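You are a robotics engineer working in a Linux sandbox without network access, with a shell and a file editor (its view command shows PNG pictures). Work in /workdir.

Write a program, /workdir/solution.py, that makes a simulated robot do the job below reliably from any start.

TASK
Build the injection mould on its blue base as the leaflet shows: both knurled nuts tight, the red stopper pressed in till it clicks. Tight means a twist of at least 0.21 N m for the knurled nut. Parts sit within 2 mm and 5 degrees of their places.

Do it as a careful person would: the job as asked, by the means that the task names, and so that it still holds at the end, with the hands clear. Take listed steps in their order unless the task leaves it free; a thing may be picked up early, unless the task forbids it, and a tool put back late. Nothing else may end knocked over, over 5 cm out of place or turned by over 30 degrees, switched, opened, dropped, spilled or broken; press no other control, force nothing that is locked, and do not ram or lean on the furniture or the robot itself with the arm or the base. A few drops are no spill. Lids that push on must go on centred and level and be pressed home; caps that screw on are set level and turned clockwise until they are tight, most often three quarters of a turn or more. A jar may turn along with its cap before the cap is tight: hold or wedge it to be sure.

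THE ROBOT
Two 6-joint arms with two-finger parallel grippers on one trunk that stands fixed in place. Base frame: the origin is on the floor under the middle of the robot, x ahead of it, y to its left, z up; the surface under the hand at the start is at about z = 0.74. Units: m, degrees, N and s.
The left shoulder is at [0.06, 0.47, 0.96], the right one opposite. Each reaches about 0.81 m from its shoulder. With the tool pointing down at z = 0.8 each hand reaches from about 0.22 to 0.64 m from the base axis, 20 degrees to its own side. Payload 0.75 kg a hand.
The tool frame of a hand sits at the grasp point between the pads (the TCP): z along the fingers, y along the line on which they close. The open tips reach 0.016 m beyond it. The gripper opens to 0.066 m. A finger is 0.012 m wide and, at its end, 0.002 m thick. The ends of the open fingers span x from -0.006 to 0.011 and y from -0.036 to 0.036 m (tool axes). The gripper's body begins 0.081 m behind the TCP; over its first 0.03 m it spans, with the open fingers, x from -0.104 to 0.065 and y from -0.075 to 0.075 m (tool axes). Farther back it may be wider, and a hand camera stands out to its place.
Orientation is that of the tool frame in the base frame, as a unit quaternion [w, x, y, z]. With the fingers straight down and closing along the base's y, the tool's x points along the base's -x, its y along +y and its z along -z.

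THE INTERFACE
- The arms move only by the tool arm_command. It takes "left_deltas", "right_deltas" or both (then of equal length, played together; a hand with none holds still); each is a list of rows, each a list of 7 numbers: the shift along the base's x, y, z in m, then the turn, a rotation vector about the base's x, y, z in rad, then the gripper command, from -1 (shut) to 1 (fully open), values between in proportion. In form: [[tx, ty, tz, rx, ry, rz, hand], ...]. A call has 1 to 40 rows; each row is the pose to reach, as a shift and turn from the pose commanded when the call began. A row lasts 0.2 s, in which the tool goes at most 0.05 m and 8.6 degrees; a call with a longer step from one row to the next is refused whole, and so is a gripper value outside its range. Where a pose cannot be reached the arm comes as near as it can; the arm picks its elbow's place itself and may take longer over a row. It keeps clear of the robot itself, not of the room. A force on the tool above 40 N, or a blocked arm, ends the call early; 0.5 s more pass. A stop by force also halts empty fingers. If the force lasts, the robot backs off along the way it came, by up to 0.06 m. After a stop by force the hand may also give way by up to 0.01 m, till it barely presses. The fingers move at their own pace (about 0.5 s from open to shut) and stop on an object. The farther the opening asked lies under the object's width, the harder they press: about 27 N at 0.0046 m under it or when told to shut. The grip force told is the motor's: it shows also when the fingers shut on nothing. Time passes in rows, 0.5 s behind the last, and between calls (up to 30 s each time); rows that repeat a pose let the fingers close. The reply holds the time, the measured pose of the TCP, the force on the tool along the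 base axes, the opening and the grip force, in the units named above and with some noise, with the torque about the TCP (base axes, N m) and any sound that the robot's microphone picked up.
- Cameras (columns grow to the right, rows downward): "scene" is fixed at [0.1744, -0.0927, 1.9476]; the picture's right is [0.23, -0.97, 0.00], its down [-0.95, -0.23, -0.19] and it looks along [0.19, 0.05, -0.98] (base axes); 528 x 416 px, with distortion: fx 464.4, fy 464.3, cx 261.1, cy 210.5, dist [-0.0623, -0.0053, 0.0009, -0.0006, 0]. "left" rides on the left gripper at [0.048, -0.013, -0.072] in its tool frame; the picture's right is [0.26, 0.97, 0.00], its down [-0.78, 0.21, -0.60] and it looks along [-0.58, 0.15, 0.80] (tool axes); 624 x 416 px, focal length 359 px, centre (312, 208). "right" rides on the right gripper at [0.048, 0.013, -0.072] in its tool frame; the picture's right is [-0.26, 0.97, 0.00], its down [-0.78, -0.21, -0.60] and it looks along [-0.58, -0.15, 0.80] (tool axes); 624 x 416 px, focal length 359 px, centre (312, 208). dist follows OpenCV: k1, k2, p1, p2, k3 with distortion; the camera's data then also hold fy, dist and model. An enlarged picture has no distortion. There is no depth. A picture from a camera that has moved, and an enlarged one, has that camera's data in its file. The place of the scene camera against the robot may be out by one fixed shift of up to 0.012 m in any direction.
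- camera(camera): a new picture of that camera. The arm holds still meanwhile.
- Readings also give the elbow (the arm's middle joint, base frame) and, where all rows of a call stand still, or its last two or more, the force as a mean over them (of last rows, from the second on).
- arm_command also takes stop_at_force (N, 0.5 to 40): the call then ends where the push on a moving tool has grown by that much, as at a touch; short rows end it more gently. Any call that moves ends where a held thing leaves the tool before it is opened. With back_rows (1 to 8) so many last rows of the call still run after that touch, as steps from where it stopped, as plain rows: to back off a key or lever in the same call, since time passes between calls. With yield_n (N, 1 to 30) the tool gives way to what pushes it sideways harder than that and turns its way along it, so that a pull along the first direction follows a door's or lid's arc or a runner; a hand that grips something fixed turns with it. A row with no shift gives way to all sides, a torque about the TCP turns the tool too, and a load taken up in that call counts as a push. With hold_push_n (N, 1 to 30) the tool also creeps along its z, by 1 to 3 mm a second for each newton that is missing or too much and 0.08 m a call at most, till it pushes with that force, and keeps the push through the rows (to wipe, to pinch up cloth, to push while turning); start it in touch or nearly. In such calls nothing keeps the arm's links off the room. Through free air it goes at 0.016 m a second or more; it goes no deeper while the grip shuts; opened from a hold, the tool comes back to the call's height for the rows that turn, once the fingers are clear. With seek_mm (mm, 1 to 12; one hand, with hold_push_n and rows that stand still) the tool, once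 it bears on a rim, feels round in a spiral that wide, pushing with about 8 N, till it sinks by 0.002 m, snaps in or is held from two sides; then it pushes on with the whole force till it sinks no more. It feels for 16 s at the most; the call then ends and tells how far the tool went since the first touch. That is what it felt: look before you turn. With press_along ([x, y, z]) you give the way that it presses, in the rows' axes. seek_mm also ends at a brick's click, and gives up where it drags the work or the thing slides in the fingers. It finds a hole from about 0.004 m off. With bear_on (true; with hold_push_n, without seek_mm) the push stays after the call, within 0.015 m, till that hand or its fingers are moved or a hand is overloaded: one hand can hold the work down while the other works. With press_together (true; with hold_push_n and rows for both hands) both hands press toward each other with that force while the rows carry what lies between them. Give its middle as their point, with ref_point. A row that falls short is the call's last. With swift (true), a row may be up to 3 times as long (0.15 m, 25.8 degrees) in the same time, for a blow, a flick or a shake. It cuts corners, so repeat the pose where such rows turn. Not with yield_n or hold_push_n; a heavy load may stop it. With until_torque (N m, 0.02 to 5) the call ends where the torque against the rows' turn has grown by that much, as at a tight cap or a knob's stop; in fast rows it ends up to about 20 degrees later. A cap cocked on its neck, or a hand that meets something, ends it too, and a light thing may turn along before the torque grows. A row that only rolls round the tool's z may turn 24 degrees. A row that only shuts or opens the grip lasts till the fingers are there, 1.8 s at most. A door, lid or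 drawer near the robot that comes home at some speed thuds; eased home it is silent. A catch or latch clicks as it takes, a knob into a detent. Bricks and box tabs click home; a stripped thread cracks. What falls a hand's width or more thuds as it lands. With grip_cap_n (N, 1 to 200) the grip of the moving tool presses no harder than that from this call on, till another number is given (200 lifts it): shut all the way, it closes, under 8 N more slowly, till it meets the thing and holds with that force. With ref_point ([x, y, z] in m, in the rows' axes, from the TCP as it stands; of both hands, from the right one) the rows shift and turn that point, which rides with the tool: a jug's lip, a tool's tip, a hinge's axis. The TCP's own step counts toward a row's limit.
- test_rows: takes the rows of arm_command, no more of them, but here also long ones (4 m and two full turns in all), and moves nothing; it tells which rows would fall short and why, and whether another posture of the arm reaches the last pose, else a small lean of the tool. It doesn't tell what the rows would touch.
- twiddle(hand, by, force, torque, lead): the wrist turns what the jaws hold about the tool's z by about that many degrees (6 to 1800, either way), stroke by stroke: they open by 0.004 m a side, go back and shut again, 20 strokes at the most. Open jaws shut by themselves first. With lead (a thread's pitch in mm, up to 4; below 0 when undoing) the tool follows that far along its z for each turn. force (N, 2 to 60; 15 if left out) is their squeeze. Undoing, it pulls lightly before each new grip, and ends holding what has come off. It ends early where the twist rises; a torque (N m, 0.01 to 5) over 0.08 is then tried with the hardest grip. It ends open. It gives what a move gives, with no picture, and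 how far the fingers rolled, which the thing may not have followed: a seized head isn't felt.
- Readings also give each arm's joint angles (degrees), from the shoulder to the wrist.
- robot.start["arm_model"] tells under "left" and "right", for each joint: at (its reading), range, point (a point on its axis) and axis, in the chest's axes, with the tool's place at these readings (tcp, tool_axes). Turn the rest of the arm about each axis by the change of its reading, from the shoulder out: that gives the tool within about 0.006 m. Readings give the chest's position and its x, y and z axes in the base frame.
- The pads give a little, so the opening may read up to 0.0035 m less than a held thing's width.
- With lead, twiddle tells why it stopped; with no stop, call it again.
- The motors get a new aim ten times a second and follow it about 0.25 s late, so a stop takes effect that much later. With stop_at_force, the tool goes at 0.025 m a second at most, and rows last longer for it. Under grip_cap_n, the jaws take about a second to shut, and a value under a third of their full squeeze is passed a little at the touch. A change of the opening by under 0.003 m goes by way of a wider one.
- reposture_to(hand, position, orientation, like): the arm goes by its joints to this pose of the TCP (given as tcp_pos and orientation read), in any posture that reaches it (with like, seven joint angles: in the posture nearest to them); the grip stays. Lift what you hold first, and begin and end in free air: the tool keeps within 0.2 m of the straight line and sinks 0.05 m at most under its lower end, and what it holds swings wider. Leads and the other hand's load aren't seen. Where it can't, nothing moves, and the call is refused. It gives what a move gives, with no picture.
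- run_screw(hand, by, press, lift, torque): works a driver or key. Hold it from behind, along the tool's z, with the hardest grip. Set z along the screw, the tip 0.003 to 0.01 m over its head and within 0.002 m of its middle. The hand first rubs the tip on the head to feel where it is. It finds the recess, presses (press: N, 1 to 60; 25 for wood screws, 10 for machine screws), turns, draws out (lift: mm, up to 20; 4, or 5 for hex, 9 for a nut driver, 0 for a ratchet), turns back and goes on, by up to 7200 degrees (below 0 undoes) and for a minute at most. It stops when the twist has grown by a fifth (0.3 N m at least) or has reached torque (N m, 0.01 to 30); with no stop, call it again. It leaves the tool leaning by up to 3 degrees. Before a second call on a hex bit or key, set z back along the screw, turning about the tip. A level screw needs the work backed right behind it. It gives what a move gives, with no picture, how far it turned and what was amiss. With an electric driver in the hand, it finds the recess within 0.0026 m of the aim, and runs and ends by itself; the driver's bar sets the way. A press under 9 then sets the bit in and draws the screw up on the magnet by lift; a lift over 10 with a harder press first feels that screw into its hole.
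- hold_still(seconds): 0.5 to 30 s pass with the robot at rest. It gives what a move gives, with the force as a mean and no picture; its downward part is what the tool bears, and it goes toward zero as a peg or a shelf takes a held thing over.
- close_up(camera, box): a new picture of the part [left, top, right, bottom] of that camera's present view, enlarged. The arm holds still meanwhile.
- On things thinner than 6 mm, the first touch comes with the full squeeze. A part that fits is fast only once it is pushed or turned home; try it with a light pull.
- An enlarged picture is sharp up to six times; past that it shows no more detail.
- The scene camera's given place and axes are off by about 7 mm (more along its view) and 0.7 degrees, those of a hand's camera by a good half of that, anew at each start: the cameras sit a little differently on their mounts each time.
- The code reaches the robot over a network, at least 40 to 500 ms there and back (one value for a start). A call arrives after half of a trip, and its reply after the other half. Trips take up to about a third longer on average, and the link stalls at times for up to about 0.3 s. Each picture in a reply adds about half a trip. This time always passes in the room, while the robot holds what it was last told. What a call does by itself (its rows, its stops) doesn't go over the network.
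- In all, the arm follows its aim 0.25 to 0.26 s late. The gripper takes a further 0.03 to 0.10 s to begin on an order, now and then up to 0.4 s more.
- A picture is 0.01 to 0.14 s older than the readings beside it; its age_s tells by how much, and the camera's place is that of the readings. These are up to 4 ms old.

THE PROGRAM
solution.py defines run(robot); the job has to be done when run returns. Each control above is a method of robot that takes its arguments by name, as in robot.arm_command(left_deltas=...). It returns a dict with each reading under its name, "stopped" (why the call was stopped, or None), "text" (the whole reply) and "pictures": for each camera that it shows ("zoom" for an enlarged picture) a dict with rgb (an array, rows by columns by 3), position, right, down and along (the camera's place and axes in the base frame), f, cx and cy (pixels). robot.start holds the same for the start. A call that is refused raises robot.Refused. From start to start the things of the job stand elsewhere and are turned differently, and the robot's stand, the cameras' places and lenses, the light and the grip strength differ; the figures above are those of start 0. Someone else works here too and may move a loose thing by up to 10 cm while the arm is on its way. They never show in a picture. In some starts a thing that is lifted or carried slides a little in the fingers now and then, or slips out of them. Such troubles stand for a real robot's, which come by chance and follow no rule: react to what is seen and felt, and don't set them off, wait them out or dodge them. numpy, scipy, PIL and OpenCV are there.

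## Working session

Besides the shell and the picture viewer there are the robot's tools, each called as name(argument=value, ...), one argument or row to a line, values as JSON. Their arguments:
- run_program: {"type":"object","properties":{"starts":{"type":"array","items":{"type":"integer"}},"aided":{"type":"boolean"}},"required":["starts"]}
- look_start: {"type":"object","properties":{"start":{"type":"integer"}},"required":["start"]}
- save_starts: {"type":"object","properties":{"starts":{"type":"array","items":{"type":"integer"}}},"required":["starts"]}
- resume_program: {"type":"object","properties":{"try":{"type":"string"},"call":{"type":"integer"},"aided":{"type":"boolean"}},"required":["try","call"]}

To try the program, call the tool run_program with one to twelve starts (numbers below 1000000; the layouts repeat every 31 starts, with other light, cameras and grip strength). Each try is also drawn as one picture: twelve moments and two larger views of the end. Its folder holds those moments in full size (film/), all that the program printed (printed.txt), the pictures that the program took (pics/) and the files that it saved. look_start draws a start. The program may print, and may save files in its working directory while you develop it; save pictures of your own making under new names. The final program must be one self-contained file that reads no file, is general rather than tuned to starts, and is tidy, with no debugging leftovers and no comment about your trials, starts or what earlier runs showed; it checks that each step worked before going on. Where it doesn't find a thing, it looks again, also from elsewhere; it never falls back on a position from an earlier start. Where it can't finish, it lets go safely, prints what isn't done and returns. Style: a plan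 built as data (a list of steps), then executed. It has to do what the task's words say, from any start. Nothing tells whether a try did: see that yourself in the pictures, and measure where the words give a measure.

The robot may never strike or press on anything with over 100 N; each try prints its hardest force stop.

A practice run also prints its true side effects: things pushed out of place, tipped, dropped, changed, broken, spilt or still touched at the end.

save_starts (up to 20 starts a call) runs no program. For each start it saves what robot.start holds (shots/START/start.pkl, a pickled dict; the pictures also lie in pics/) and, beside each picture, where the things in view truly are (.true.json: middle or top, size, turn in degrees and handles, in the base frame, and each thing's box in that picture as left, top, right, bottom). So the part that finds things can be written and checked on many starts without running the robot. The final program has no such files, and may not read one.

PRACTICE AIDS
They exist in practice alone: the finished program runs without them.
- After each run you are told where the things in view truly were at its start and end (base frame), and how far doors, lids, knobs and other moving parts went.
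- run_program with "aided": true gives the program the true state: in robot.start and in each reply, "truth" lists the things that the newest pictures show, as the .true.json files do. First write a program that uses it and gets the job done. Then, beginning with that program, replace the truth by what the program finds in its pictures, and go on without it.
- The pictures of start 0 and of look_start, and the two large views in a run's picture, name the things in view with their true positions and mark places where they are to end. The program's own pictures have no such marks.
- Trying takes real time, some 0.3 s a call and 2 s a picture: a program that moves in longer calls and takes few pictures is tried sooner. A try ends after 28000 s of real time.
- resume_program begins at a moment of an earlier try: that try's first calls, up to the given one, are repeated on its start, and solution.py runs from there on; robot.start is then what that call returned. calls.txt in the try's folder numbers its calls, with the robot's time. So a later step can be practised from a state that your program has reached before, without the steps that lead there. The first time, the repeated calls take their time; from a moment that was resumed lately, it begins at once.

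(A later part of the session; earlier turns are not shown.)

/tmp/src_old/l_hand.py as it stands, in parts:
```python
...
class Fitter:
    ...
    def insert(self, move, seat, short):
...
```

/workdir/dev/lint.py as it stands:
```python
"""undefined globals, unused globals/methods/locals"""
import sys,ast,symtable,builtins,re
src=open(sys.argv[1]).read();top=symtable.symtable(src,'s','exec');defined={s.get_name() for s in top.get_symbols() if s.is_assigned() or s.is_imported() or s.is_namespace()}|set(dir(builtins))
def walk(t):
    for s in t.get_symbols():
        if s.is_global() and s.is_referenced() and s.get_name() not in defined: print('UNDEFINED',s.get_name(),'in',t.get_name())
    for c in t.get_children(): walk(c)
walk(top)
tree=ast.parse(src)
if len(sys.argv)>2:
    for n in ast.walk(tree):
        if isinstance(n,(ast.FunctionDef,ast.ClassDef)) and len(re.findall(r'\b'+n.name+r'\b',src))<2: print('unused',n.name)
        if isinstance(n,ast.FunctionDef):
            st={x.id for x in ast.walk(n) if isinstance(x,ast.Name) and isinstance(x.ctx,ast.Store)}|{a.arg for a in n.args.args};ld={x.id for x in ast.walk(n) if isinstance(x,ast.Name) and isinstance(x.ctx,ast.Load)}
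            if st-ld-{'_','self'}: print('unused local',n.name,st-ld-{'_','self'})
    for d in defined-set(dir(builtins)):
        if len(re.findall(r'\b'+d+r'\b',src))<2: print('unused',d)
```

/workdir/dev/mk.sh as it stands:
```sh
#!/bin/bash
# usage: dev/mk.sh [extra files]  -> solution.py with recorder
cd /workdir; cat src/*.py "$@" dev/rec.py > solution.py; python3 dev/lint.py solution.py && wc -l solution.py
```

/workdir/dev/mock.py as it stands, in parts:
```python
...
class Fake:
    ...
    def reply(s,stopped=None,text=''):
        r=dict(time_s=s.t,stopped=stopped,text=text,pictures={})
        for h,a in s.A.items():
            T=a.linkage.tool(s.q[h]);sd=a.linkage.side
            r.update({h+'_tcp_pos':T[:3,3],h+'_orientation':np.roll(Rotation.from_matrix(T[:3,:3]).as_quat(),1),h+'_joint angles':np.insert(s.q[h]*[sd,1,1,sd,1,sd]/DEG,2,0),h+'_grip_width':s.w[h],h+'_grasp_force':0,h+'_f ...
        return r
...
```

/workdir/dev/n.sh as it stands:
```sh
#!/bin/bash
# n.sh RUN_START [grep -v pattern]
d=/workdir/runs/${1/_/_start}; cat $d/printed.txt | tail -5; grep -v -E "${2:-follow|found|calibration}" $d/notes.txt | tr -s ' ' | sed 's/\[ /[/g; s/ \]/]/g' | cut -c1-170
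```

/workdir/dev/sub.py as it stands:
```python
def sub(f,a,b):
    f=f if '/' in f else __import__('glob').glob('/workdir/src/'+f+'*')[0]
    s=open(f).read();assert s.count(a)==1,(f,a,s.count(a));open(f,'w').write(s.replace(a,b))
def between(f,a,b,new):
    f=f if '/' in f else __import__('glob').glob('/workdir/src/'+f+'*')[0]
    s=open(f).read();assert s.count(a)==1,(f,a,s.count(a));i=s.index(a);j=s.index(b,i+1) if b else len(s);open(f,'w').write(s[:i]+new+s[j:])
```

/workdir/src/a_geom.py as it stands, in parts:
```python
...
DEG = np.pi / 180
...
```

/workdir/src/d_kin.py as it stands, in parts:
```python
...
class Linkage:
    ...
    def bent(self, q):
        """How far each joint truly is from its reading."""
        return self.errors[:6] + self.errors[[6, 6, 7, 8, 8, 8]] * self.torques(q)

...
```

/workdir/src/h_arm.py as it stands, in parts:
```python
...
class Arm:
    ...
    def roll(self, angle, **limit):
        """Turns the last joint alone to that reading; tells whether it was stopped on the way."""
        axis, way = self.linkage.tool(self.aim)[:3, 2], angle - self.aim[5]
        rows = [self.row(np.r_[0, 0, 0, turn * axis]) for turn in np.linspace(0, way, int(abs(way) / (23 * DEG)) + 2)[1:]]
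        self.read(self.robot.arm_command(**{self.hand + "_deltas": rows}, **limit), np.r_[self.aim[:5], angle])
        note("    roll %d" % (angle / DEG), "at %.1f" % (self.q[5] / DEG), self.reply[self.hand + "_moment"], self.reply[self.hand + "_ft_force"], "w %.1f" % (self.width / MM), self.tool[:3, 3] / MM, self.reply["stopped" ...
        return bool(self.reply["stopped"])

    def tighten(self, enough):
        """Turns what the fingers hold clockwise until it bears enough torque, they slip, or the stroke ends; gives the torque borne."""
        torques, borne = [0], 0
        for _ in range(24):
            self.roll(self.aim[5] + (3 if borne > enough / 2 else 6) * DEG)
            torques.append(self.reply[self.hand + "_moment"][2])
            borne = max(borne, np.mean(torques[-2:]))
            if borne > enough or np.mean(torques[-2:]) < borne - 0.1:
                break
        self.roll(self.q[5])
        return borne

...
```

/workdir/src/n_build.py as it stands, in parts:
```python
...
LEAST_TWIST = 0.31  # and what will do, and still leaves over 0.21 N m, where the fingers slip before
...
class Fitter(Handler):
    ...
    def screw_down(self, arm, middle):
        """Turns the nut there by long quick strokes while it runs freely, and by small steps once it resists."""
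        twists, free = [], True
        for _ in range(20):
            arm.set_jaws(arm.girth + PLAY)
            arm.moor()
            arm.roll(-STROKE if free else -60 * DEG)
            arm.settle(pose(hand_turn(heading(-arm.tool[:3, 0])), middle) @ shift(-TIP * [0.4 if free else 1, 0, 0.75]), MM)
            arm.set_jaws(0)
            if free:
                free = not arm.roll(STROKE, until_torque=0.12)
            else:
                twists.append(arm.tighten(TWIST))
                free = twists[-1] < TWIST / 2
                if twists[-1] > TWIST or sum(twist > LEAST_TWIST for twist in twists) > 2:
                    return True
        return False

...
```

resume_program(
  try="024_start1",
  call=368,
  aided=true,
)

```text
start 1: the program ran to its end; ended at 1455 s after 427 calls; force stops 0; side effects: none; picture: runs/025_start1/film.png
truly, at the start (base frame, m): mould base middle [0.518, -0.015, 0.803], turned -84.0 degrees; ejector plate middle [0.336, 0.093, 0.751], turned -84.0 degrees; retainer plate middle [0.445, 0.457, 0.744], turned 44.0 degrees; core plate middle [0.595, 0.2, 0.756], turned -90.0 degrees; cavity plate middle [0.39, -0.25, 0.758], turned -90.0 degrees; top plate middle [0.566, -0.325, 0.754], turned 80.0 degrees; spacer block middle [0.4, 0.08, 0.766], turned 169.0 degrees; ejector pin middle [0.46, 0.345, 0.779], turned -90.0 degrees; return spring middle [0.659, 0.311, 0.751], turned -143.0 degrees; core insert middle [0.544, 0.3, 0.757], turned 39.0 degrees; guide bush middle [0.648, -0.252, 0.763], turned -25.0 degrees; spacer block middle [0.345, -0.026, 0.761], turned -103.0 degrees; ejector pin middle [0.46, 0.285, 0.779], turned -90.0 degrees; return spring middle [0.575, 0.106, 0.759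], turned -56.0 degrees; core insert middle [0.71, 0.313, 0.749], turned 22.0 degrees; guide bush middle [0.679, -0.436, 0.755], turned 78.0 degrees
truly, at the end (base frame, m): mould base middle [0.343, 0.005, 0.803], turned -90.0 degrees; core plate middle [0.343, 0.005, 0.809], turned -90.0 degrees; cavity plate middle [0.343, 0.005, 0.827], turned -90.0 degrees; top plate middle [0.343, 0.005, 0.843], turned 90.0 degrees; spacer block middle [0.342, 0.063, 0.779], turned -90.0 degrees; sprue bush middle [0.343, 0.005, 0.847], turned -119.0 degrees; locating ring middle [0.342, 0.004, 0.854], turned 142.0 degrees; knurled nut middle [0.343, 0.063, 0.856], turned 142.0 degrees; knurled nut middle [0.343, -0.053, 0.856], turned -106.0 degrees; dust stopper middle [0.343, 0.005, 0.866], turned 10.0 degrees; cavity parts board middle [0.485, -0.3, 0.75], turned -90.0 degrees; ejector parts board middle [0.485, 0.25, 0.75], turned -90.0 degrees
Trouble: the cavity plate does not sit right
The mould is built.
```

```bash
cd /workdir; dev/n.sh 025_1 'follow|found|calibration|vantage|roll' | head -50; grep -E "roll|UNDO|REDO|STEP" runs/025_start1/notes.txt | tr -s ' ' | awk '/first knurled/{f=1} /sprue/{f=0} f' | cut -c1-120 | sed 's/\[ /[/g' | awk '{ if ($4=="roll") print $2,$5,$7,$10; else print }' | tr '\n' ';' | fold -w 220
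```

```text
Trouble: the cavity plate does not sit right
The mould is built.
 769.7 c1 p0 TRUE core insert [-17. 0.4] [69. 87.] 0 88.00
 769.7 c1 p0 TRUE core insert [17. -0.4] [69. 87.] 0 33.00
 769.7 c1 p0 STEP lay the cavity plate on the core plate 1
 781.0 c6 p1 confirm cavity plate 0.82 [-2.07 -0.39 -0.38 0.17 -0.73 0.11]
 783.2 c7 p1 settled 1.00 [-0.61 -0.75 -0.93 0.05 0.14 -0.22]
 786.8 c9 p1 gripped cavity plate 56.10 of 56.00 22.80
 791.8 c11 p2 grip cavity plate 0.78 [0.41 0.13 0.69 0.46 -0. 0.26]
 791.8 c12 p3 mould 0.51 70.50 [0.33 -0.46 0.66 -0.06 -0.01 -0.17]
 799.5 c15 p3 sunk 119 [-0.57 0.07 117.27] OK
 804.0 c17 p3 sunk 80 [-0.33 -0.82 76.77] OK
 805.5 c18 p3 sunk 73.80 [-0.39 -0.75 76.48] OK
 806.9 c20 p4 grip cavity plate 0.79 [-0.08 -0.01 0.03 0. -0.27 -0.04]
 806.9 c21 p5 mould 0.60 26.92 [-0.3 0.3 0.06 -0. -0.06 0.17]
 812.7 c25 p5 settled 1.14 [0.09 -0.1 1.52 -0. 0.04 -0.18]
 812.7 c25 p5 hover [0.07 -0.1 81.] [-0. -0. -0.]
 818.0 c29 p6 mould 0.67 52.30 [0.4 -0.57 0.2 0.23 0.05 0.17]
 818.0 c29 p6 seated cavity plate 0.74 [1.16 0.04 0.4 -0.12 0.15 -0.32]
 818.0 c29 p6 TROUBLE Trouble('the cavity plate does not sit right')
 818.0 c29 p6 STEP lay the cavity plate on the core plate 2
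 828.6 c32 p7 confirm cavity plate 0.64 [-0.62 1.16 -1.7 -0.05 0.12 -0.2]
 828.6 c33 p8 mould 0.65 35.65 [-0.66 1.85 -0.94 -0.06 0.03 -0.08]
 831.1 c34 p8 settled 1.00 [-0.34 0.08 0.51 0.01 0. -0.09]
 834.9 c36 p8 gripped cavity plate 55.90 of 56.00 21.70
 834.9 c37 p9 grip cavity plate 0.80 [-0.15 -0.29 -0.24 -0.05 -0.12 -0.22]
 836.6 c38 p9 sunk 73.80 [0.05 -0.27 76.75] OK
 838.1 c40 p10 grip cavity plate 0.81 [0.12 -0.07 -0.16 0.07 0.1 -0.09]
 838.1 c41 p11 mould 0.61 12.71 [0.12 -0.07 0. 0. 0. 0.02]
 847.3 c48 p11 settled 1.28 [0.23 0.04 -0.62 0.01 -0.02 -0.14]
 847.3 c48 p11 hover [0.26 -0.41 79.13] [0.03 -0.46 -0.]
 852.3 c52 p12 mould 0.65 49.01 [0.26 0.13 -0.42 -0.05 0.04 -0.06]
 852.3 c52 p12 seated cavity plate 0.78 [-0.66 -0.14 -0.28 0.23 -0.04 -0.19]
 852.3 c52 p12 TRUE cavity plate [0. 0.] [77. 97.] 0 0.00
 852.3 c52 p12 STEP put the first guide bush on its pillar 1
 863.5 c55 p13 confirm guide bush 0.63 [-0.86 0.16 0.15 -0.08 -0.23 -0.06]
 866.7 c57 p13 settled 1.00 [-0.52 0.03 -0.31 0.04 -0.14 0.04]
 869.6 c59 p13 gripped guide bush 16.50 of 17.60 21.80
 874.9 c61 p14 grip guide bush 0.77 [0.48 0.26 -1.17 0.13 -0.8 -0.05]
 874.9 c62 p15 mould 0.68 198.78 [1.09 -1.14 1.48 0.09 0.19 0.01]
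 879.9 c64 p15 sunk 119 [-1.07 0.19 117.77] OK
 884.0 c66 p15 sunk 100 [-0.61 -0.48 99.07] OK
 886.5 c67 p15 sunk 90 [-1.22 -0.76 88.69] OK
 888.6 c68 p15 sunk 73.80 [-0.94 -1.15 77.08] OK
 892.1 c71 p16 mould 0.66 264.35 [-0.26 -0.5 0.63 0.08 0.08 0.13]
 892.1 c71 p16 seated guide bush 0.60 [-0.34 0.05 0.56 -1.1 0.14 -0.]
 892.1 c71 p16 TRUE guide bush [-58.01 0.54] [77. 108.] 0 111.00
 892.1 c71 p16 STEP put the second guide bush on its pillar 1
 899.2 c73 p17 confirm guide bush 0.61 [-0.88 0.11 -0.77 -0.52 -0.29 0.11]
 902.4 c75 p17 settled 1.00 [-0.45 -0.19 0.44 0.26 0.22 -0.14]
 963.9 c106 p24 STEP screw the first knurled nut tight 1; 963.9 c106 p24 route knurled nut [0, 1] 3.57 right lean 0 0 slack 198 87 roll -2 -4 tip [-2.5 0. -3.5] checked 2 2;c120 -160 -159.0 -0.03];c123 160 159.2 0.04];c1
25 -160 -159.4 -0.02];c128 160 159.4 0.05];c130 -160 -159.7 -0.08];c133 160 159.2 0.05];c135 -160 -159.2 -0.01];c139 160 159.2 0.05];c141 -160 -159.5 -0.02];c144 160 159.0 0.08];c146 -160 -159.3 -0.02];c149 160 159.0 0.0
7];c151 -160 -159.5 -0.02];c154 160 110.1 0.08];c157 -59 -59.2 -0.05];c161 -53 -54.4 0.21];c162 -47 -48.4 0.2];c163 -44 -44.9 0.11];c164 -41 -42.4 0.11];c165 -38 -39.0 0.02];c166 -39 -38.9 -0.02];c168 -59 -59.1 -0.02];c1
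71 -53 -54.2 0.22];c172 -47 -47.8 0.16];c173 -44 -44.7 0.14];c174 -41 -41.6 0.1];c175 -38 -38.3 0.05];c176 -38 -38.3 -0.01];c178 -59 -59.4 0.0];c181 -53 -54.3 0.24];c182 -47 -48.0 0.17];c183 -44 -45.2 0.09];c184 -41 -42.
0 0.12];c185 -41 -41.9 0.06];c187 -59 -59.3 -0.04];c190 -53 -54.4 0.21];c191 -47 -48.0 0.16];c192 -41 -42.1 0.08];c193 -35 -36.0 0.2];c194 -29 -30.5 0.39];c195 -26 -27.3 0.37];c196 -27 -27.2 0.03];1104.8 c196 p27 UNDO;c1
98 0 -0.9 0.06];c201 -4 -3.8 -0.17];c202 -5 -4.2 -0.3];c203 -6 -5.6 -0.31];c204 -7 -6.5 -0.32];c205 -8 -7.7 -0.21];c206 -10 -9.7 -0.22];c207 -13 -12.4 -0.22];c208 -17 -16.6 -0.22];c209 -21 -20.9 -0.15];c210 -27 -26.9 -0.
07];c211 -33 -32.8 -0.22];1120.5 c211 p27 REDO;c213 -160 -159.2 0.0];c216 160 -125.3 -0.21];c219 -59 -60.5 -0.02];c222 -54 -55.7 0.25];c223 -48 -49.8 0.38];c224 -45 -46.8 0.36];c225 -42 -43.5 0.32];c226 -39 -40.3 0.25];c
227 -36 -37.1 0.2];c228 -37 -37.1 0.05];c230 -59 -59.4 -0.05];c233 -53 -54.5 0.28];c234 -47 -48.4 0.34];c235 -44 -45.4 0.32];c236 -41 -42.1 0.3];c237 -38 -39.0 0.26];c238 -35 -36.5 0.27];c239 -32 -33.0 0.18];c240 -32 -32
.9 -0.05];c242 -59 -59.6 -0.02];c245 -53 -54.5 0.26];c246 -47 -48.7 0.37];c247 -44 -45.7 0.3];c248 -41 -42.6 0.3];c249 -38 -39.4 0.24];c250 -35 -36.4 0.19];c251 -36 -36.4 -0.03];1164.4 c254 p28 STEP screw the second knur
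led nut tight 1;1164.4 c254 p28 route knurled nut [0, 9, 1] 9.12 right lean 30 29 slack 95 32 roll 4 120 tip [-4.17 0. -1.71] checked 4 ;1190.0 c267 p31 STEP screw the second knurled nut tight 2;1190.0 c267 p31 route knu
rled nut [0, 1] 4.37 left lean 0 0 slack 15 104 roll 0 4 tip [-2.5 0. -3.5] checked 2 2;c283 -160 -159.4 -0.06];c286 160 159.3 0.07];c288 -160 -159.1 -0.03];c293 160 159.4 0.08];c295 -160 -159.1 -0.03];c298 160 159.4 0.1
1];c300 -160 -159.2 -0.07];c303 160 159.1 0.06];c305 -160 -159.0 -0.01];c308 160 159.0 0.08];c310 -160 -159.1 -0.06];c314 160 158.9 0.09];c316 -160 -159.2 -0.03];c319 160 92.8 0.01];c322 -59 -59.2 -0.05];c327 -53 -54.6 0
.15];c328 -47 -48.7 0.38];c329 -44 -45.5 0.34];c330 -41 -42.6 0.32];c331 -38 -39.7 0.29];c332 -35 -36.5 0.24];c333 -32 -33.6 0.26];c334 -33 -33.5 0.09];c336 -59 -59.5 -0.02];c339 -53 -53.8 0.14];c340 -47 -48.6 0.39];c341
 -44 -45.1 0.37];c342 -45 -45.0 0.09];1320.4 c342 p34 UNDO;c344 0 -0.9 0.01];c347 -2 -1.7 -0.15];c348 -3 -2.7 -0.15];c349 -4 -3.8 -0.18];c350 -5 -4.9 -0.15];c351 -6 -5.9 -0.16];c352 -8 -7.4 -0.16];c353 -11 -10.7 -0.13];c
354 -15 -14.6 -0.24];c355 -19 -18.2 -0.45];c356 -25 -24.4 -0.34];c357 -31 -30.4 -0.31];1334.7 c357 p34 REDO;c359 -160 -158.9 -0.08];c362 160 -157.3 -0.06];c365 -59 -60.7 0.01];c368 -54 -55.1 0.11];c369 -48 -49.5 0.41];c3
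70 -45 -46.7 0.36];c371 -46 -46.5 0.05];
```

```bash
cd /workdir; cat > /tmp/e.py <<'E'
import sys;sys.path.insert(0,'dev')
from sub import *
between('h_','    def tighten','    def row','''    def tighten(self, enough):
        """Turns what the fingers hold clockwise by small steps until it bears enough torque or the stroke ends; gives the torque borne."""
        torques, borne = [0], 0
        while borne <= enough and len(torques) < 18:
            self.roll(self.aim[5] + (3 if borne > enough / 2 else 6) * DEG)
            torques.append(self.reply[self.hand + "_moment"][2])
            borne = max(borne, np.mean(torques[-2:]))
        self.roll(self.q[5])
        return borne

''')
sub('n_','sum(twist > LEAST_TWIST for twist in twists) > 2','sum(twist > LEAST_TWIST for twist in twists) > 1')
E
python3 /tmp/e.py; dev/mk.sh; for d in runs/010_start*; do echo $d $(stat -c %y $d/pics/$(ls $d/pics | head -1) | cut -c12-19) $(stat -c %y $d/printed.txt | cut -c12-19) $(tail -1 $d/notes.txt 2>/dev/null); done; tail -qn1 runs/024*/notes.txt runs/025*/notes.txt
```

```text
2342 solution.py
runs/010_start0 00:00:00 22:16:20 46.4 c37 p17 real 65 s cpu 0 s
runs/010_start1 00:00:00 22:17:17 50.1 c37 p17 real 63 s cpu 0 s
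runs/010_start10 00:00:00 22:18:08 48.8 c37 p17 real 59 s cpu 0 s
runs/010_start11 00:00:00 22:18:08 47.3 c37 p17 real 58 s cpu 0 s
runs/010_start2 00:00:00 22:16:19 46.2 c37 p17 real 66 s cpu 0 s
runs/010_start3 00:00:00 22:16:21 48.6 c37 p17 real 66 s cpu 0 s
runs/010_start4 00:00:00 22:17:16 55.8 c37 p17 real 70 s cpu 0 s
runs/010_start5 00:00:00 22:17:18 46.9 c37 p17 real 64 s cpu 0 s
runs/010_start6 00:00:00 22:16:20 64.4 c37 p17 real 85 s cpu 0 s
runs/010_start7 00:00:00 22:18:10 53.9 c37 p17 real 63 s cpu 0 s
runs/010_start8 00:00:00 22:18:10 56.2 c37 p17 real 65 s cpu 0 s
runs/010_start9 00:00:00 22:17:16 52.7 c37 p17 real 66 s cpu 0 s
1285.3 c779 p213 real 2083 s cpu 93 s
1509.7 c764 p133 real 2650 s cpu 69 s
1317.1 c657 p131 real 2188 s cpu 57 s
1304.7 c740 p133 real 2353 s cpu 61 s
1455.3 c427 p48 real 1572 s cpu 18 s
```

run_program(
  starts=[41,44,46,47],
  aided=true,
)

```text
start 41: the program ran to its end; ended at 1487 s after 752 calls; force stops 0; side effects: none; picture: runs/026_start41/film.png
truly, at the start (base frame, m): mould base middle [0.561, 0.036, 0.803], turned -94.0 degrees; ejector plate middle [0.435, 0.235, 0.753], turned -90.0 degrees; retainer plate middle [0.44, 0.475, 0.749], turned -153.0 degrees; core plate middle [0.645, 0.25, 0.756], turned -90.0 degrees; cavity plate middle [0.44, -0.2, 0.758], turned -90.0 degrees; top plate middle [0.687, -0.26, 0.754], turned 85.0 degrees; spacer block middle [0.736, 0.373, 0.761], turned 169.0 degrees; ejector pin middle [0.51, 0.395, 0.779], turned -90.0 degrees; return spring middle [0.518, 0.465, 0.751], turned 92.0 degrees; core insert middle [0.477, 0.159, 0.757], turned 108.0 degrees; guide bush middle [0.484, -0.431, 0.755], turned -142.0 degrees; spacer block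 middle [0.396, 0.065, 0.761], turned 81.0 degrees; ejector pin middle [0.51, 0.335, 0.779], turned -90.0 degrees; return spring middle [0.582, 0.259, 0.759], turned -51.0 degrees; core insert middle [0.637, 0.352, 0.757], turned -166.0 degrees; guide bush middle [0.346, -0.335, 0.749], turned 87.0 degrees
truly, at the end (base frame, m): mould base middle [0.392, 0.043, 0.803], turned -88.0 degrees; ejector plate middle [0.392, 0.043, 0.763], turned -88.0 degrees; retainer plate middle [0.391, 0.044, 0.772], turned -88.0 degrees; core plate middle [0.392, 0.044, 0.809], turned -88.0 degrees; cavity plate middle [0.392, 0.043, 0.827], turned -88.0 degrees; top plate middle [0.391, 0.043, 0.843], turned -88.0 degrees; spacer block middle [0.39, 0.101, 0.779], turned 92.0 degrees; spacer block middle [0.394, -0.015, 0.779], turned -88.0 degrees; sprue bush middle [0.391, 0.043, 0.847], turned 39.0 degrees; locating ring middle [0.391, 0.043, 0.854], turned 161.0 degrees; knurled nut middle [0.394, -0.015, 0.856], turned 56.0 degrees; knurled nut middle [0.389, 0.101, 0.856], turned 92.0 degrees; dust stopper middle [0.391, 0.043, 0.866], turned -58.0 degrees; ejector parts board middle [0.535, 0.3, 0.75], turned -90.0 degrees; cavity parts board middle [0.535, -0.25, 0.75], turned -90.0 degrees
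Trouble: the arm was stopped: stopped in row 17 (left hand): the held thing left the tool; the commanded pose is now the measured one
Trouble: the arm was stopped: stopped in row 9 (left hand): the held thing left the tool; the commanded pose is now the measured one
Trouble: the arm was stopped: stopped in row 9 (left hand): the held thing left the tool; the commanded pose is now the measured one
Trouble: the cavity plate does not sit right
Trouble: the fingers did not get down at the top plate
Trouble: the sprue bush is not where it was
The mould is built.

start 44: the program ran to its end; ended at 1358 s after 707 calls; force stops 0; side effects: none; picture: runs/026_start44/film.png
truly, at the start (base frame, m): mould base middle [0.519, -0.031, 0.803], turned -86.0 degrees; ejector plate middle [0.385, 0.185, 0.753], turned -90.0 degrees; retainer plate middle [0.385, 0.32, 0.752], turned -90.0 degrees; core plate middle [0.595, 0.2, 0.756], turned -90.0 degrees; cavity plate middle [0.39, -0.25, 0.758], turned -90.0 degrees; top plate middle [0.683, -0.315, 0.752], turned 151.0 degrees; spacer block middle [0.311, 0.044, 0.761], turned 89.0 degrees; ejector pin middle [0.46, 0.345, 0.779], turned -90.0 degrees; return spring middle [0.347, 0.389, 0.759], turned 77.0 degrees; core insert middle [0.641, 0.317, 0.757], turned -71.0 degrees; guide bush middle [0.531, -0.484, 0.755], turned -156.0 degrees; spacer block middle [0.488, 0.145, 0.769], turned -90.0 degrees; ejector pin middle [0.46, 0.285, 0.779], turned -90.0 degrees; return spring middle [0.343, 0.09, 0.746], turned -180.0 degrees; core insert middle [0.497, 0.085, 0.75], turned 177.0 degrees; guide bush middle [0.422, 0.031, 0.755], turned -52.0 degrees
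truly, at the end (base frame, m): mould base middle [0.343, 0.004, 0.803], turned -88.0 degrees; ejector plate middle [0.343, 0.003, 0.763], turned 92.0 degrees; retainer plate middle [0.342, 0.003, 0.772], turned -88.0 degrees; core plate middle [0.342, 0.004, 0.809], turned 92.0 degrees; cavity plate middle [0.342, 0.004, 0.827], turned -88.0 degrees; top plate middle [0.342, 0.003, 0.843], turned -89.0 degrees; spacer block middle [0.341, 0.062, 0.779], turned 92.0 degrees; spacer block middle [0.345, -0.054, 0.779], turned -89.0 degrees; sprue bush middle [0.343, 0.003, 0.847], turned -16.0 degrees; locating ring middle [0.343, 0.004, 0.854], turned 100.0 degrees; knurled nut middle [0.341, 0.062, 0.856], turned -49.0 degrees; knurled nut middle [0.344, -0.054, 0.856], turned -115.0 degrees; dust stopper middle [0.343, 0.003, 0.866], turned 127.0 degrees; cavity parts board middle [0.485, -0.3, 0.75], turned -90.0 degrees; ejector parts board middle [0.485, 0.25, 0.75], turned -90.0 degrees
Trouble: the core plate does not go in
The mould is built.

start 46: the program ran to its end; ended at 1260 s after 633 calls; force stops 0; side effects: none; picture: runs/026_start46/film.png
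truly, at the start (base frame, m): mould base middle [0.435, 0.015, 0.803], turned -101.0 degrees; ejector plate middle [0.302, 0.153, 0.753], turned -100.0 degrees; retainer plate middle [0.42, 0.503, 0.744], turned 9.0 degrees; core plate middle [0.545, 0.25, 0.756], turned -90.0 degrees; cavity plate middle [0.622, -0.272, 0.755], turned -92.0 degrees; top plate middle [0.545, -0.2, 0.754], turned -90.0 degrees; spacer block middle [0.438, 0.26, 0.769], turned -90.0 degrees; ejector pin middle [0.41, 0.395, 0.779], turned -90.0 degrees; return spring middle [0.678, 0.357, 0.751], turned 72.0 degrees; core insert middle [0.279, 0.474, 0.749], turned -175.0 degrees; guide bush middle [0.474, -0.267, 0.763], turned 117.0 degrees; spacer block middle [0.294, 0.033, 0.761], turned -88.0 degrees; ejector pin middle [0.41, 0.335, 0.779], turned -90.0 degrees; return spring middle [0.381, 0.136, 0.746], turned -180.0 degrees; core insert middle [0.625, 0.416, 0.749], turned -11.0 degrees; guide bush middle [0.445, -0.337, 0.763], turned 163.0 degrees
truly, at the end (base frame, m): mould base middle [0.299, 0.053, 0.803], turned -93.0 degrees; core plate middle [0.299, 0.053, 0.809], turned -93.0 degrees; cavity plate middle [0.299, 0.053, 0.827], turned -93.0 degrees; top plate middle [0.299, 0.054, 0.843], turned -93.0 degrees; spacer block middle [0.303, 0.111, 0.779], turned -94.0 degrees; spacer block middle [0.296, -0.005, 0.779], turned -93.0 degrees; sprue bush middle [0.299, 0.054, 0.847], turned 129.0 degrees; locating ring middle [0.3, 0.053, 0.854], turned -15.0 degrees; knurled nut middle [0.302, 0.111, 0.856], turned 18.0 degrees; knurled nut middle [0.296, -0.005, 0.856], turned 78.0 degrees; dust stopper middle [0.299, 0.054, 0.866], turned -164.0 degrees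; ejector parts board middle [0.435, 0.3, 0.75], turned -90.0 degrees; cavity parts board middle [0.435, -0.25, 0.75], turned -90.0 degrees
Trouble: the guide bush is not where it was
The mould is built.

start 47: the program ran to its end; ended at 2189 s after 1098 calls; force stops 5, the hardest at 47 N; side effects: none; picture: runs/026_start47/film.png
truly, at the start (base frame, m): mould base middle [0.551, 0.035, 0.803], turned -89.0 degrees; ejector plate middle [0.435, 0.235, 0.753], turned -90.0 degrees; retainer plate middle [0.435, 0.37, 0.752], turned -90.0 degrees; core plate middle [0.618, 0.297, 0.756], turned 80.0 degrees; cavity plate middle [0.44, -0.2, 0.758], turned -90.0 degrees; top plate middle [0.725, -0.279, 0.752], turned 118.0 degrees; spacer block middle [0.368, 0.014, 0.761], turned -154.0 degrees; ejector pin middle [0.51, 0.395, 0.779], turned -90.0 degrees; return spring middle [0.736, 0.348, 0.751], turned 164.0 degrees; core insert middle [0.753, 0.476, 0.749], turned 22.0 degrees; guide bush middle [0.387, -0.39, 0.763], turned 128.0 degrees; spacer block middle [0.438, 0.111, 0.753], turned 68.0 degrees; ejector pin middle [0.51, 0.335, 0.779], turned -90.0 degrees; return spring middle [0.412, 0.463, 0.751], turned 158.0 degrees; core insert middle [0.755, 0.414, 0.749], turned -20.0 degrees; guide bush middle [0.709, -0.134, 0.755], turned 21.0 degrees
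truly, at the end (base frame, m): mould base middle [0.371, 0.037, 0.803], turned -99.0 degrees; ejector plate middle [0.371, 0.038, 0.763], turned -99.0 degrees; retainer plate middle [0.372, 0.038, 0.772], turned 81.0 degrees; core plate middle [0.371, 0.038, 0.809], turned 81.0 degrees; cavity plate middle [0.371, 0.037, 0.827], turned -99.0 degrees; top plate middle [0.371, 0.038, 0.843], turned -99.0 degrees; spacer block middle [0.362, -0.02, 0.779], turned 81.0 degrees; spacer block middle [0.38, 0.095, 0.779], turned -99.0 degrees; sprue bush middle [0.371, 0.038, 0.847], turned -135.0 degrees; locating ring middle [0.371, 0.037, 0.854], turned 103.0 degrees; knurled nut middle [0.362, -0.02, 0.856], turned 110.0 degrees; knurled nut middle [0.38, 0.095, 0.856], turned 79.0 degrees; dust stopper middle [0.371, 0.038, 0.866], turned 136.0 degrees; cavity parts board middle [0.533, -0.273, 0.75], turned -85.0 degrees; ejector parts board middle [0.535, 0.3, 0.75], turned -90.0 degrees
Trouble: the cavity plate does not sit right
Trouble: the cavity plate does not sit right
Trouble: the fingers did not get down at the top plate
Trouble: the fingers did not get down at the top plate
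Trouble: the fingers did not get down at the top plate
Trouble: the fingers did not get down at the top plate
Trouble: the fingers did not get down at the top plate
Trouble: the fingers did not get down at the top plate
Trouble: the fingers did not get down at the top plate
Trouble: the fingers did not get down at the top plate
Trouble: the fingers did not get down at the top plate
Trouble: the mould is not where it was
Trouble: the arm was stopped: stopped in row 6 (right hand): the force on the tool passed its limit at 47 N (the readings are from after the stop); the commanded pose is now the measured one
Trouble: the arm was stopped: stopped in row 8 (right hand): the force on the tool passed its limit at 40 N (the readings are from after the stop); the commanded pose is now the measured one
Trouble: the top plate is not where it was
Trouble: the mould is not where it was
Trouble: the arm was stopped: stopped in row 8 (right hand): the force on the tool passed its limit at 40 N (the readings are from after the stop); the commanded pose is now the measured one
Trouble: the top plate is not where it was
Trouble: the mould base was not found
Trouble: the mould is not where it was
Trouble: the arm was stopped: stopped in row 7 (right hand): the force on the tool passed its limit at 40 N (the readings are from after the stop); the commanded pose is now the measured one
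Trouble: the top plate is not where it was
Trouble: the mould is not where it was
Trouble: the arm was stopped: stopped in row 11 (right hand): the force on the tool passed its limit at 40 N (the readings are from after the stop); the commanded pose is now the measured one
Trouble: the top plate is not where it was
Trouble: the knurled nut is not where it was
Trouble: the fingers did not get down at the knurled nut
Trouble: the knurled nut is not where it was
Trouble: the locating ring is not where it was
The mould is built.
```

```bash
cd /workdir; dev/n.sh 026_47 'follow|calibration|vantage|roll|settled' | awk '/top plate on the bushes/{f=1} f' | cut -c1-150 | head -130
```

```text
 811.0 c414 p99 STEP put the top plate on the bushes 1
 811.0 c414 p99 drag 148 2.77
 817.0 c416 p100 confirm top plate 0.84 [-0.84 -1.59 0.51 -0.57 0.02 -0.23]
 822.7 c419 p100 TROUBLE Trouble('the fingers did not get down at the top plate')
 824.6 c420 p100 STEP put the top plate on the bushes 2
 824.6 c420 p100 drag 210 2.76
 831.2 c423 p101 confirm top plate 0.78 [-0.26 -0.71 -0.75 0.17 -0.4 0.07]
 838.4 c427 p101 TROUBLE Trouble('the fingers did not get down at the top plate')
 840.4 c428 p101 STEP put the top plate on the bushes 3
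 840.4 c428 p101 drag 262 2.93
 844.4 c430 p102 confirm top plate 0.74 [0.47 0.65 0.49 -0.1 0.11 -0.32]
 851.2 c434 p102 TROUBLE Trouble('the fingers did not get down at the top plate')
 853.1 c435 p102 STEP put the top plate on the bushes 4
 853.1 c435 p102 drag 215 3.22
 858.1 c437 p103 confirm top plate 0.84 [-0.01 0.39 0.36 0.09 0.23 0.62]
 863.9 c440 p103 TROUBLE Trouble('the fingers did not get down at the top plate')
 865.8 c441 p103 STEP put the top plate on the bushes 5
 865.8 c441 p103 drag 210 3.26
 871.9 c444 p104 confirm top plate 0.72 [-0.33 -0.79 -0.86 0.01 -0.47 0.06]
 879.1 c448 p104 TROUBLE Trouble('the fingers did not get down at the top plate')
 881.0 c449 p104 STEP put the top plate on the bushes 6
 881.0 c449 p104 drag 237 3.36
 884.6 c451 p105 confirm top plate 0.81 [-0.38 0.73 0.86 -0.02 0.29 0.28]
 891.7 c455 p105 TROUBLE Trouble('the fingers did not get down at the top plate')
 893.6 c456 p105 STEP put the top plate on the bushes 7
 893.6 c456 p105 drag 233 3.59
 899.9 c459 p106 confirm top plate 0.77 [0.2 -0.63 -0.72 0.04 -0.3 0.44]
 906.9 c463 p106 TROUBLE Trouble('the fingers did not get down at the top plate')
 908.8 c464 p106 STEP put the top plate on the bushes 8
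 908.8 c464 p106 drag 257 3.63
 914.9 c466 p107 confirm top plate 0.83 [0.47 0.97 0.61 0.09 0.44 0.12]
 920.8 c469 p107 TROUBLE Trouble('the fingers did not get down at the top plate')
 922.8 c470 p107 STEP put the top plate on the bushes 9
 922.8 c470 p107 drag 214 3.87
 926.4 c472 p108 confirm top plate 0.85 [-0.78 -0.13 -0.02 -0.25 0.12 -0.01]
 932.2 c475 p108 TROUBLE Trouble('the fingers did not get down at the top plate')
 934.1 c476 p108 STEP put the top plate on the bushes 10
 934.1 c476 p108 drag 252 3.90
 939.4 c479 p109 confirm top plate 0.75 [0.07 -0.26 -0.31 0.29 -0.47 0.05]
 953.9 c486 p109 dragged [-74.95 -74.95 0.] [1.52 1.79 5.72] 62.63
 962.5 c491 p111 found top plate [683.39 -293.98 753.56] tilt 0 0.79
 962.5 c491 p111 STEP put the top plate on the bushes 11
 966.8 c493 p112 confirm top plate 0.83 [-0.58 -2.27 -0.34 0.16 -0.04 -0.01]
 972.5 c496 p112 gripped top plate 55.70 of 56.00 33.00
 978.7 c498 p113 grip top plate 0.83 [0.14 -0.66 -0.45 -0.28 0.35 0.21]
 978.7 c499 p114 mould 0.00 0.00 [-4.33 -0.55 -2.21 0. 0. 0.]
 978.7 c499 p114 TROUBLE Trouble('the mould is not where it was')
 981.4 c500 p114 TROUBLE Trouble('the arm was stopped: stopped in row 6 (right hand): the force on the tool passed its limit at 47 N (the readings are
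 989.5 c505 p114 TROUBLE Trouble('the arm was stopped: stopped in row 8 (right hand): the force on the tool passed its limit at 40 N (the readings are
 997.6 c511 p115 grip top plate 0.15 [-1.68 -0.14 4.08 0. -29.41 0.27]
1008.8 c516 p116 confirm top plate 0.06 [8.4 2.92 0.46 0.1 -0.25 0.51]
1008.8 c516 p116 TROUBLE Trouble('the top plate is not where it was')
1008.8 c516 p116 STEP put the top plate on the bushes 12
1082.1 c556 p134 found mould base [381.01 57.77 802.86] tilt 2 0.17
1082.1 c556 p134 found top plate [500.36 -19.82 754.43] tilt 9 0.57
1089.8 c558 p135 confirm top plate 0.70 [0.05 0.11 -0.64 0.94 -1.21 0.36]
1095.8 c561 p135 gripped top plate 55.70 of 56.00 33.20
1100.7 c563 p136 grip top plate 0.81 [-0.21 -0.66 -0.4 -0.3 0.1 -0.04]
1100.7 c564 p137 mould 0.00 0.00 [-4.42 -0.2 -1.91 0. 0. 0.]
1100.7 c564 p137 TROUBLE Trouble('the mould is not where it was')
1103.8 c565 p137 TROUBLE Trouble('the arm was stopped: stopped in row 8 (right hand): the force on the tool passed its limit at 40 N (the readings are
1112.4 c571 p138 grip top plate 0.14 [7.19 -0.29 8.2 -0.2 32.23 0.22]
1123.2 c576 p139 confirm top plate 0.08 [10.43 13.69 0.75 0.29 -0.29 6.39]
1123.2 c576 p139 TROUBLE Trouble('the top plate is not where it was')
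1165.6 c591 p145 found top plate [490.3 -16.22 757.45] tilt 8 0.32
1170.2 c593 p146 confirm top plate 0.51 [0.8 0.11 -1.78 1.53 1.35 -0.86]
1170.2 c593 p146 STEP draw the base within easy reach 4
1243.5 c632 p164 TROUBLE Trouble('the mould base was not found')
1243.5 c632 p164 STEP draw the base within easy reach 5
1309.6 c670 p182 found mould base [379.43 37.56 803.88] tilt 3 0.19
1309.6 c670 p182 site None from [379.43 37.56 803.88]
1309.6 c670 p182 STEP put the top plate on the bushes 13
1316.6 c672 p183 confirm top plate 0.86 [1.13 -0.38 -1.33 -0.17 -1.1 0.2]
1321.9 c675 p183 gripped top plate 55.70 of 56.00 33.20
1326.2 c677 p184 grip top plate 0.81 [0.01 -0.63 -0.34 0.06 0.01 -0.25]
1326.2 c678 p185 mould 0.12 6.03 [0.55 -0.12 -0.35 0. -0. 0.13]
1326.2 c678 p185 TROUBLE Trouble('the mould is not where it was')
1329.0 c679 p185 TROUBLE Trouble('the arm was stopped: stopped in row 7 (right hand): the force on the tool passed its limit at 40 N (the readings are
1337.4 c685 p186 grip top plate 0.64 [0.09 -0.04 -2.16 -0.04 29.13 0.86]
1348.6 c690 p187 confirm top plate 0.36 [4.55 -0.5 0.06 0.93 -5.69 2.69]
1348.6 c690 p187 TROUBLE Trouble('the top plate is not where it was')
1388.8 c704 p193 found top plate [469. -40.75 746.2] tilt 1 0.23
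1393.3 c706 p194 confirm top plate 0.22 [-0.19 3.65 0.2 0.22 0.04 0.04]
1393.3 c706 p194 found top plate [404.05 -23.35 747.44] tilt 4 0.20
1396.7 c708 p195 confirm top plate 0.26 [3.1 1.13 0.07 4.48 -1.72 -1.07]
1396.7 c708 p195 STEP put the top plate on the bushes 14
1470.0 c747 p213 found top plate [470.03 -35.3 754.75] tilt 21 0.30
1478.1 c749 p214 confirm top plate 0.64 [1.08 0.51 -1.07 -0.36 0.25 -0.54]
1478.1 c749 p214 drag 562 0.61
1483.6 c751 p215 confirm top plate 0.60 [-0.33 -0.37 0.03 0.24 -0.11 0.08]
1496.8 c758 p215 dragged [-57.16 -33. 0.] [1.17 -1.8 0.26] -28.56
1512.4 c765 p218 found top plate [440.44 -64.57 759.31] tilt 11 0.48
1517.0 c767 p219 confirm top plate 0.57 [1.17 -0.72 -0.38 0.49 -0.05 0.03]
1517.0 c767 p219 STEP put the top plate on the bushes 15
1520.6 c769 p220 confirm top plate 0.66 [0.2 0.53 -0.26 -0.22 -0.45 0.05]
1526.8 c772 p220 gripped top plate 55.70 of 56.00 33.10
1530.8 c774 p221 grip top plate 0.80 [-0.76 -0.67 0.16 0.74 0.42 1.3]
1530.8 c775 p222 mould 0.16 7.65 [-7.66 -2.54 -0.86 0.07 -0.1 -0.77]
1530.8 c775 p222 TROUBLE Trouble('the mould is not where it was')
1534.6 c776 p222 TROUBLE Trouble('the arm was stopped: stopped in row 11 (right hand): the force on the tool passed its limit at 40 N (the readings ar
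1543.0 c782 p223 grip top plate 0.20 [2.92 -0.25 -1.06 -0.94 28.82 0.9]
1553.3 c787 p224 confirm top plate 0.09 [-5.77 6.76 0.01 -0.01 -0.01 0.35]
1553.3 c787 p224 TROUBLE Trouble('the top plate is not where it was')
1573.7 c794 p227 found mould base [379.22 30.62 803.33] tilt 0 0.27
1595.0 c801 p230 found top plate [469.65 -45.81 754.58] tilt 21 0.37
1599.9 c803 p231 confirm top plate 0.78 [2.71 -0.47 -1.99 -0.51 -0.79 -0.26]
1599.9 c803 p231 STEP draw the base within easy reach 6
1671.3 c842 p249 found mould base [378.44 34.22 803.22] tilt 2 0.27
1671.3 c842 p249 site None from [378.44 34.22 803.22]
1671.3 c842 p249 STEP put the top plate on the bushes 16
1678.7 c844 p250 confirm top plate 0.85 [-0.73 0.01 0.4 0.23 -0.04 -0.08]
1684.1 c847 p250 gripped top plate 55.70 of 56.00 32.60
1689.6 c849 p251 grip top plate 0.77 [0.25 -0.61 -0.98 0.37 0.04 -0.09]
1689.6 c850 p252 mould 0.64 54.04 [2.85 -0.97 -2.16 -0.15 -0.03 0.44]
1697.4 c853 p252 sunk 119 [0.19 -0.08 121.38] OK
1701.3 c855 p252 sunk 101 [0.76 0.85 106.97] BLOCKED
1703.0 c857 p253 grip top plate 0.80 [-0.07 -0.03 0.1 0.16 0.18 0.02]
1703.0 c858 p254 mould 0.00 0.00 [0. 0. 0. 0. 0. 0.]
1706.5 c859 p254 sunk 101 [-0.43 -0.22 97.22] OK
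1707.9 c860 p254 sunk 93.80 [0.14 -0.33 96.05] OK
1713.2 c864 p255 mould 0.58 32.91 [0.3 0.42 -0.97 -0.31 -0.02 -0.12]
1713.2 c864 p255 seated top plate 0.80 [-0.02 0.44 -2.48 0.18 -0.53 0.24]
1713.2 c864 p255 TRUE top plate [0. 0.] [97. 109.] 0 1.00
1713.2 c864 p255 STEP screw the first knurled nut tight 1
1719.0 c866 p256 confirm knurled nut 0.04 [5.54 -4.85 -0.1 0.19 -0.13 0.04]
1719.0 c866 p256 TROUBLE Trouble('the knurled nut is not where it was')
1729.4 c870 p258 found knurled nut [456.23 -442.27 747.21] tilt 0 0.69
1729.4 c870 p258 STEP screw the first knurled nut tight 2
1734.1 c872 p259 confirm knurled nut 0.56 [-0.14 -1.55 0.58 -0.32 0.07 0.16]
1740.9 c876 p259 TROUBLE Trouble('the fingers did not get down at the knurled nut')
```

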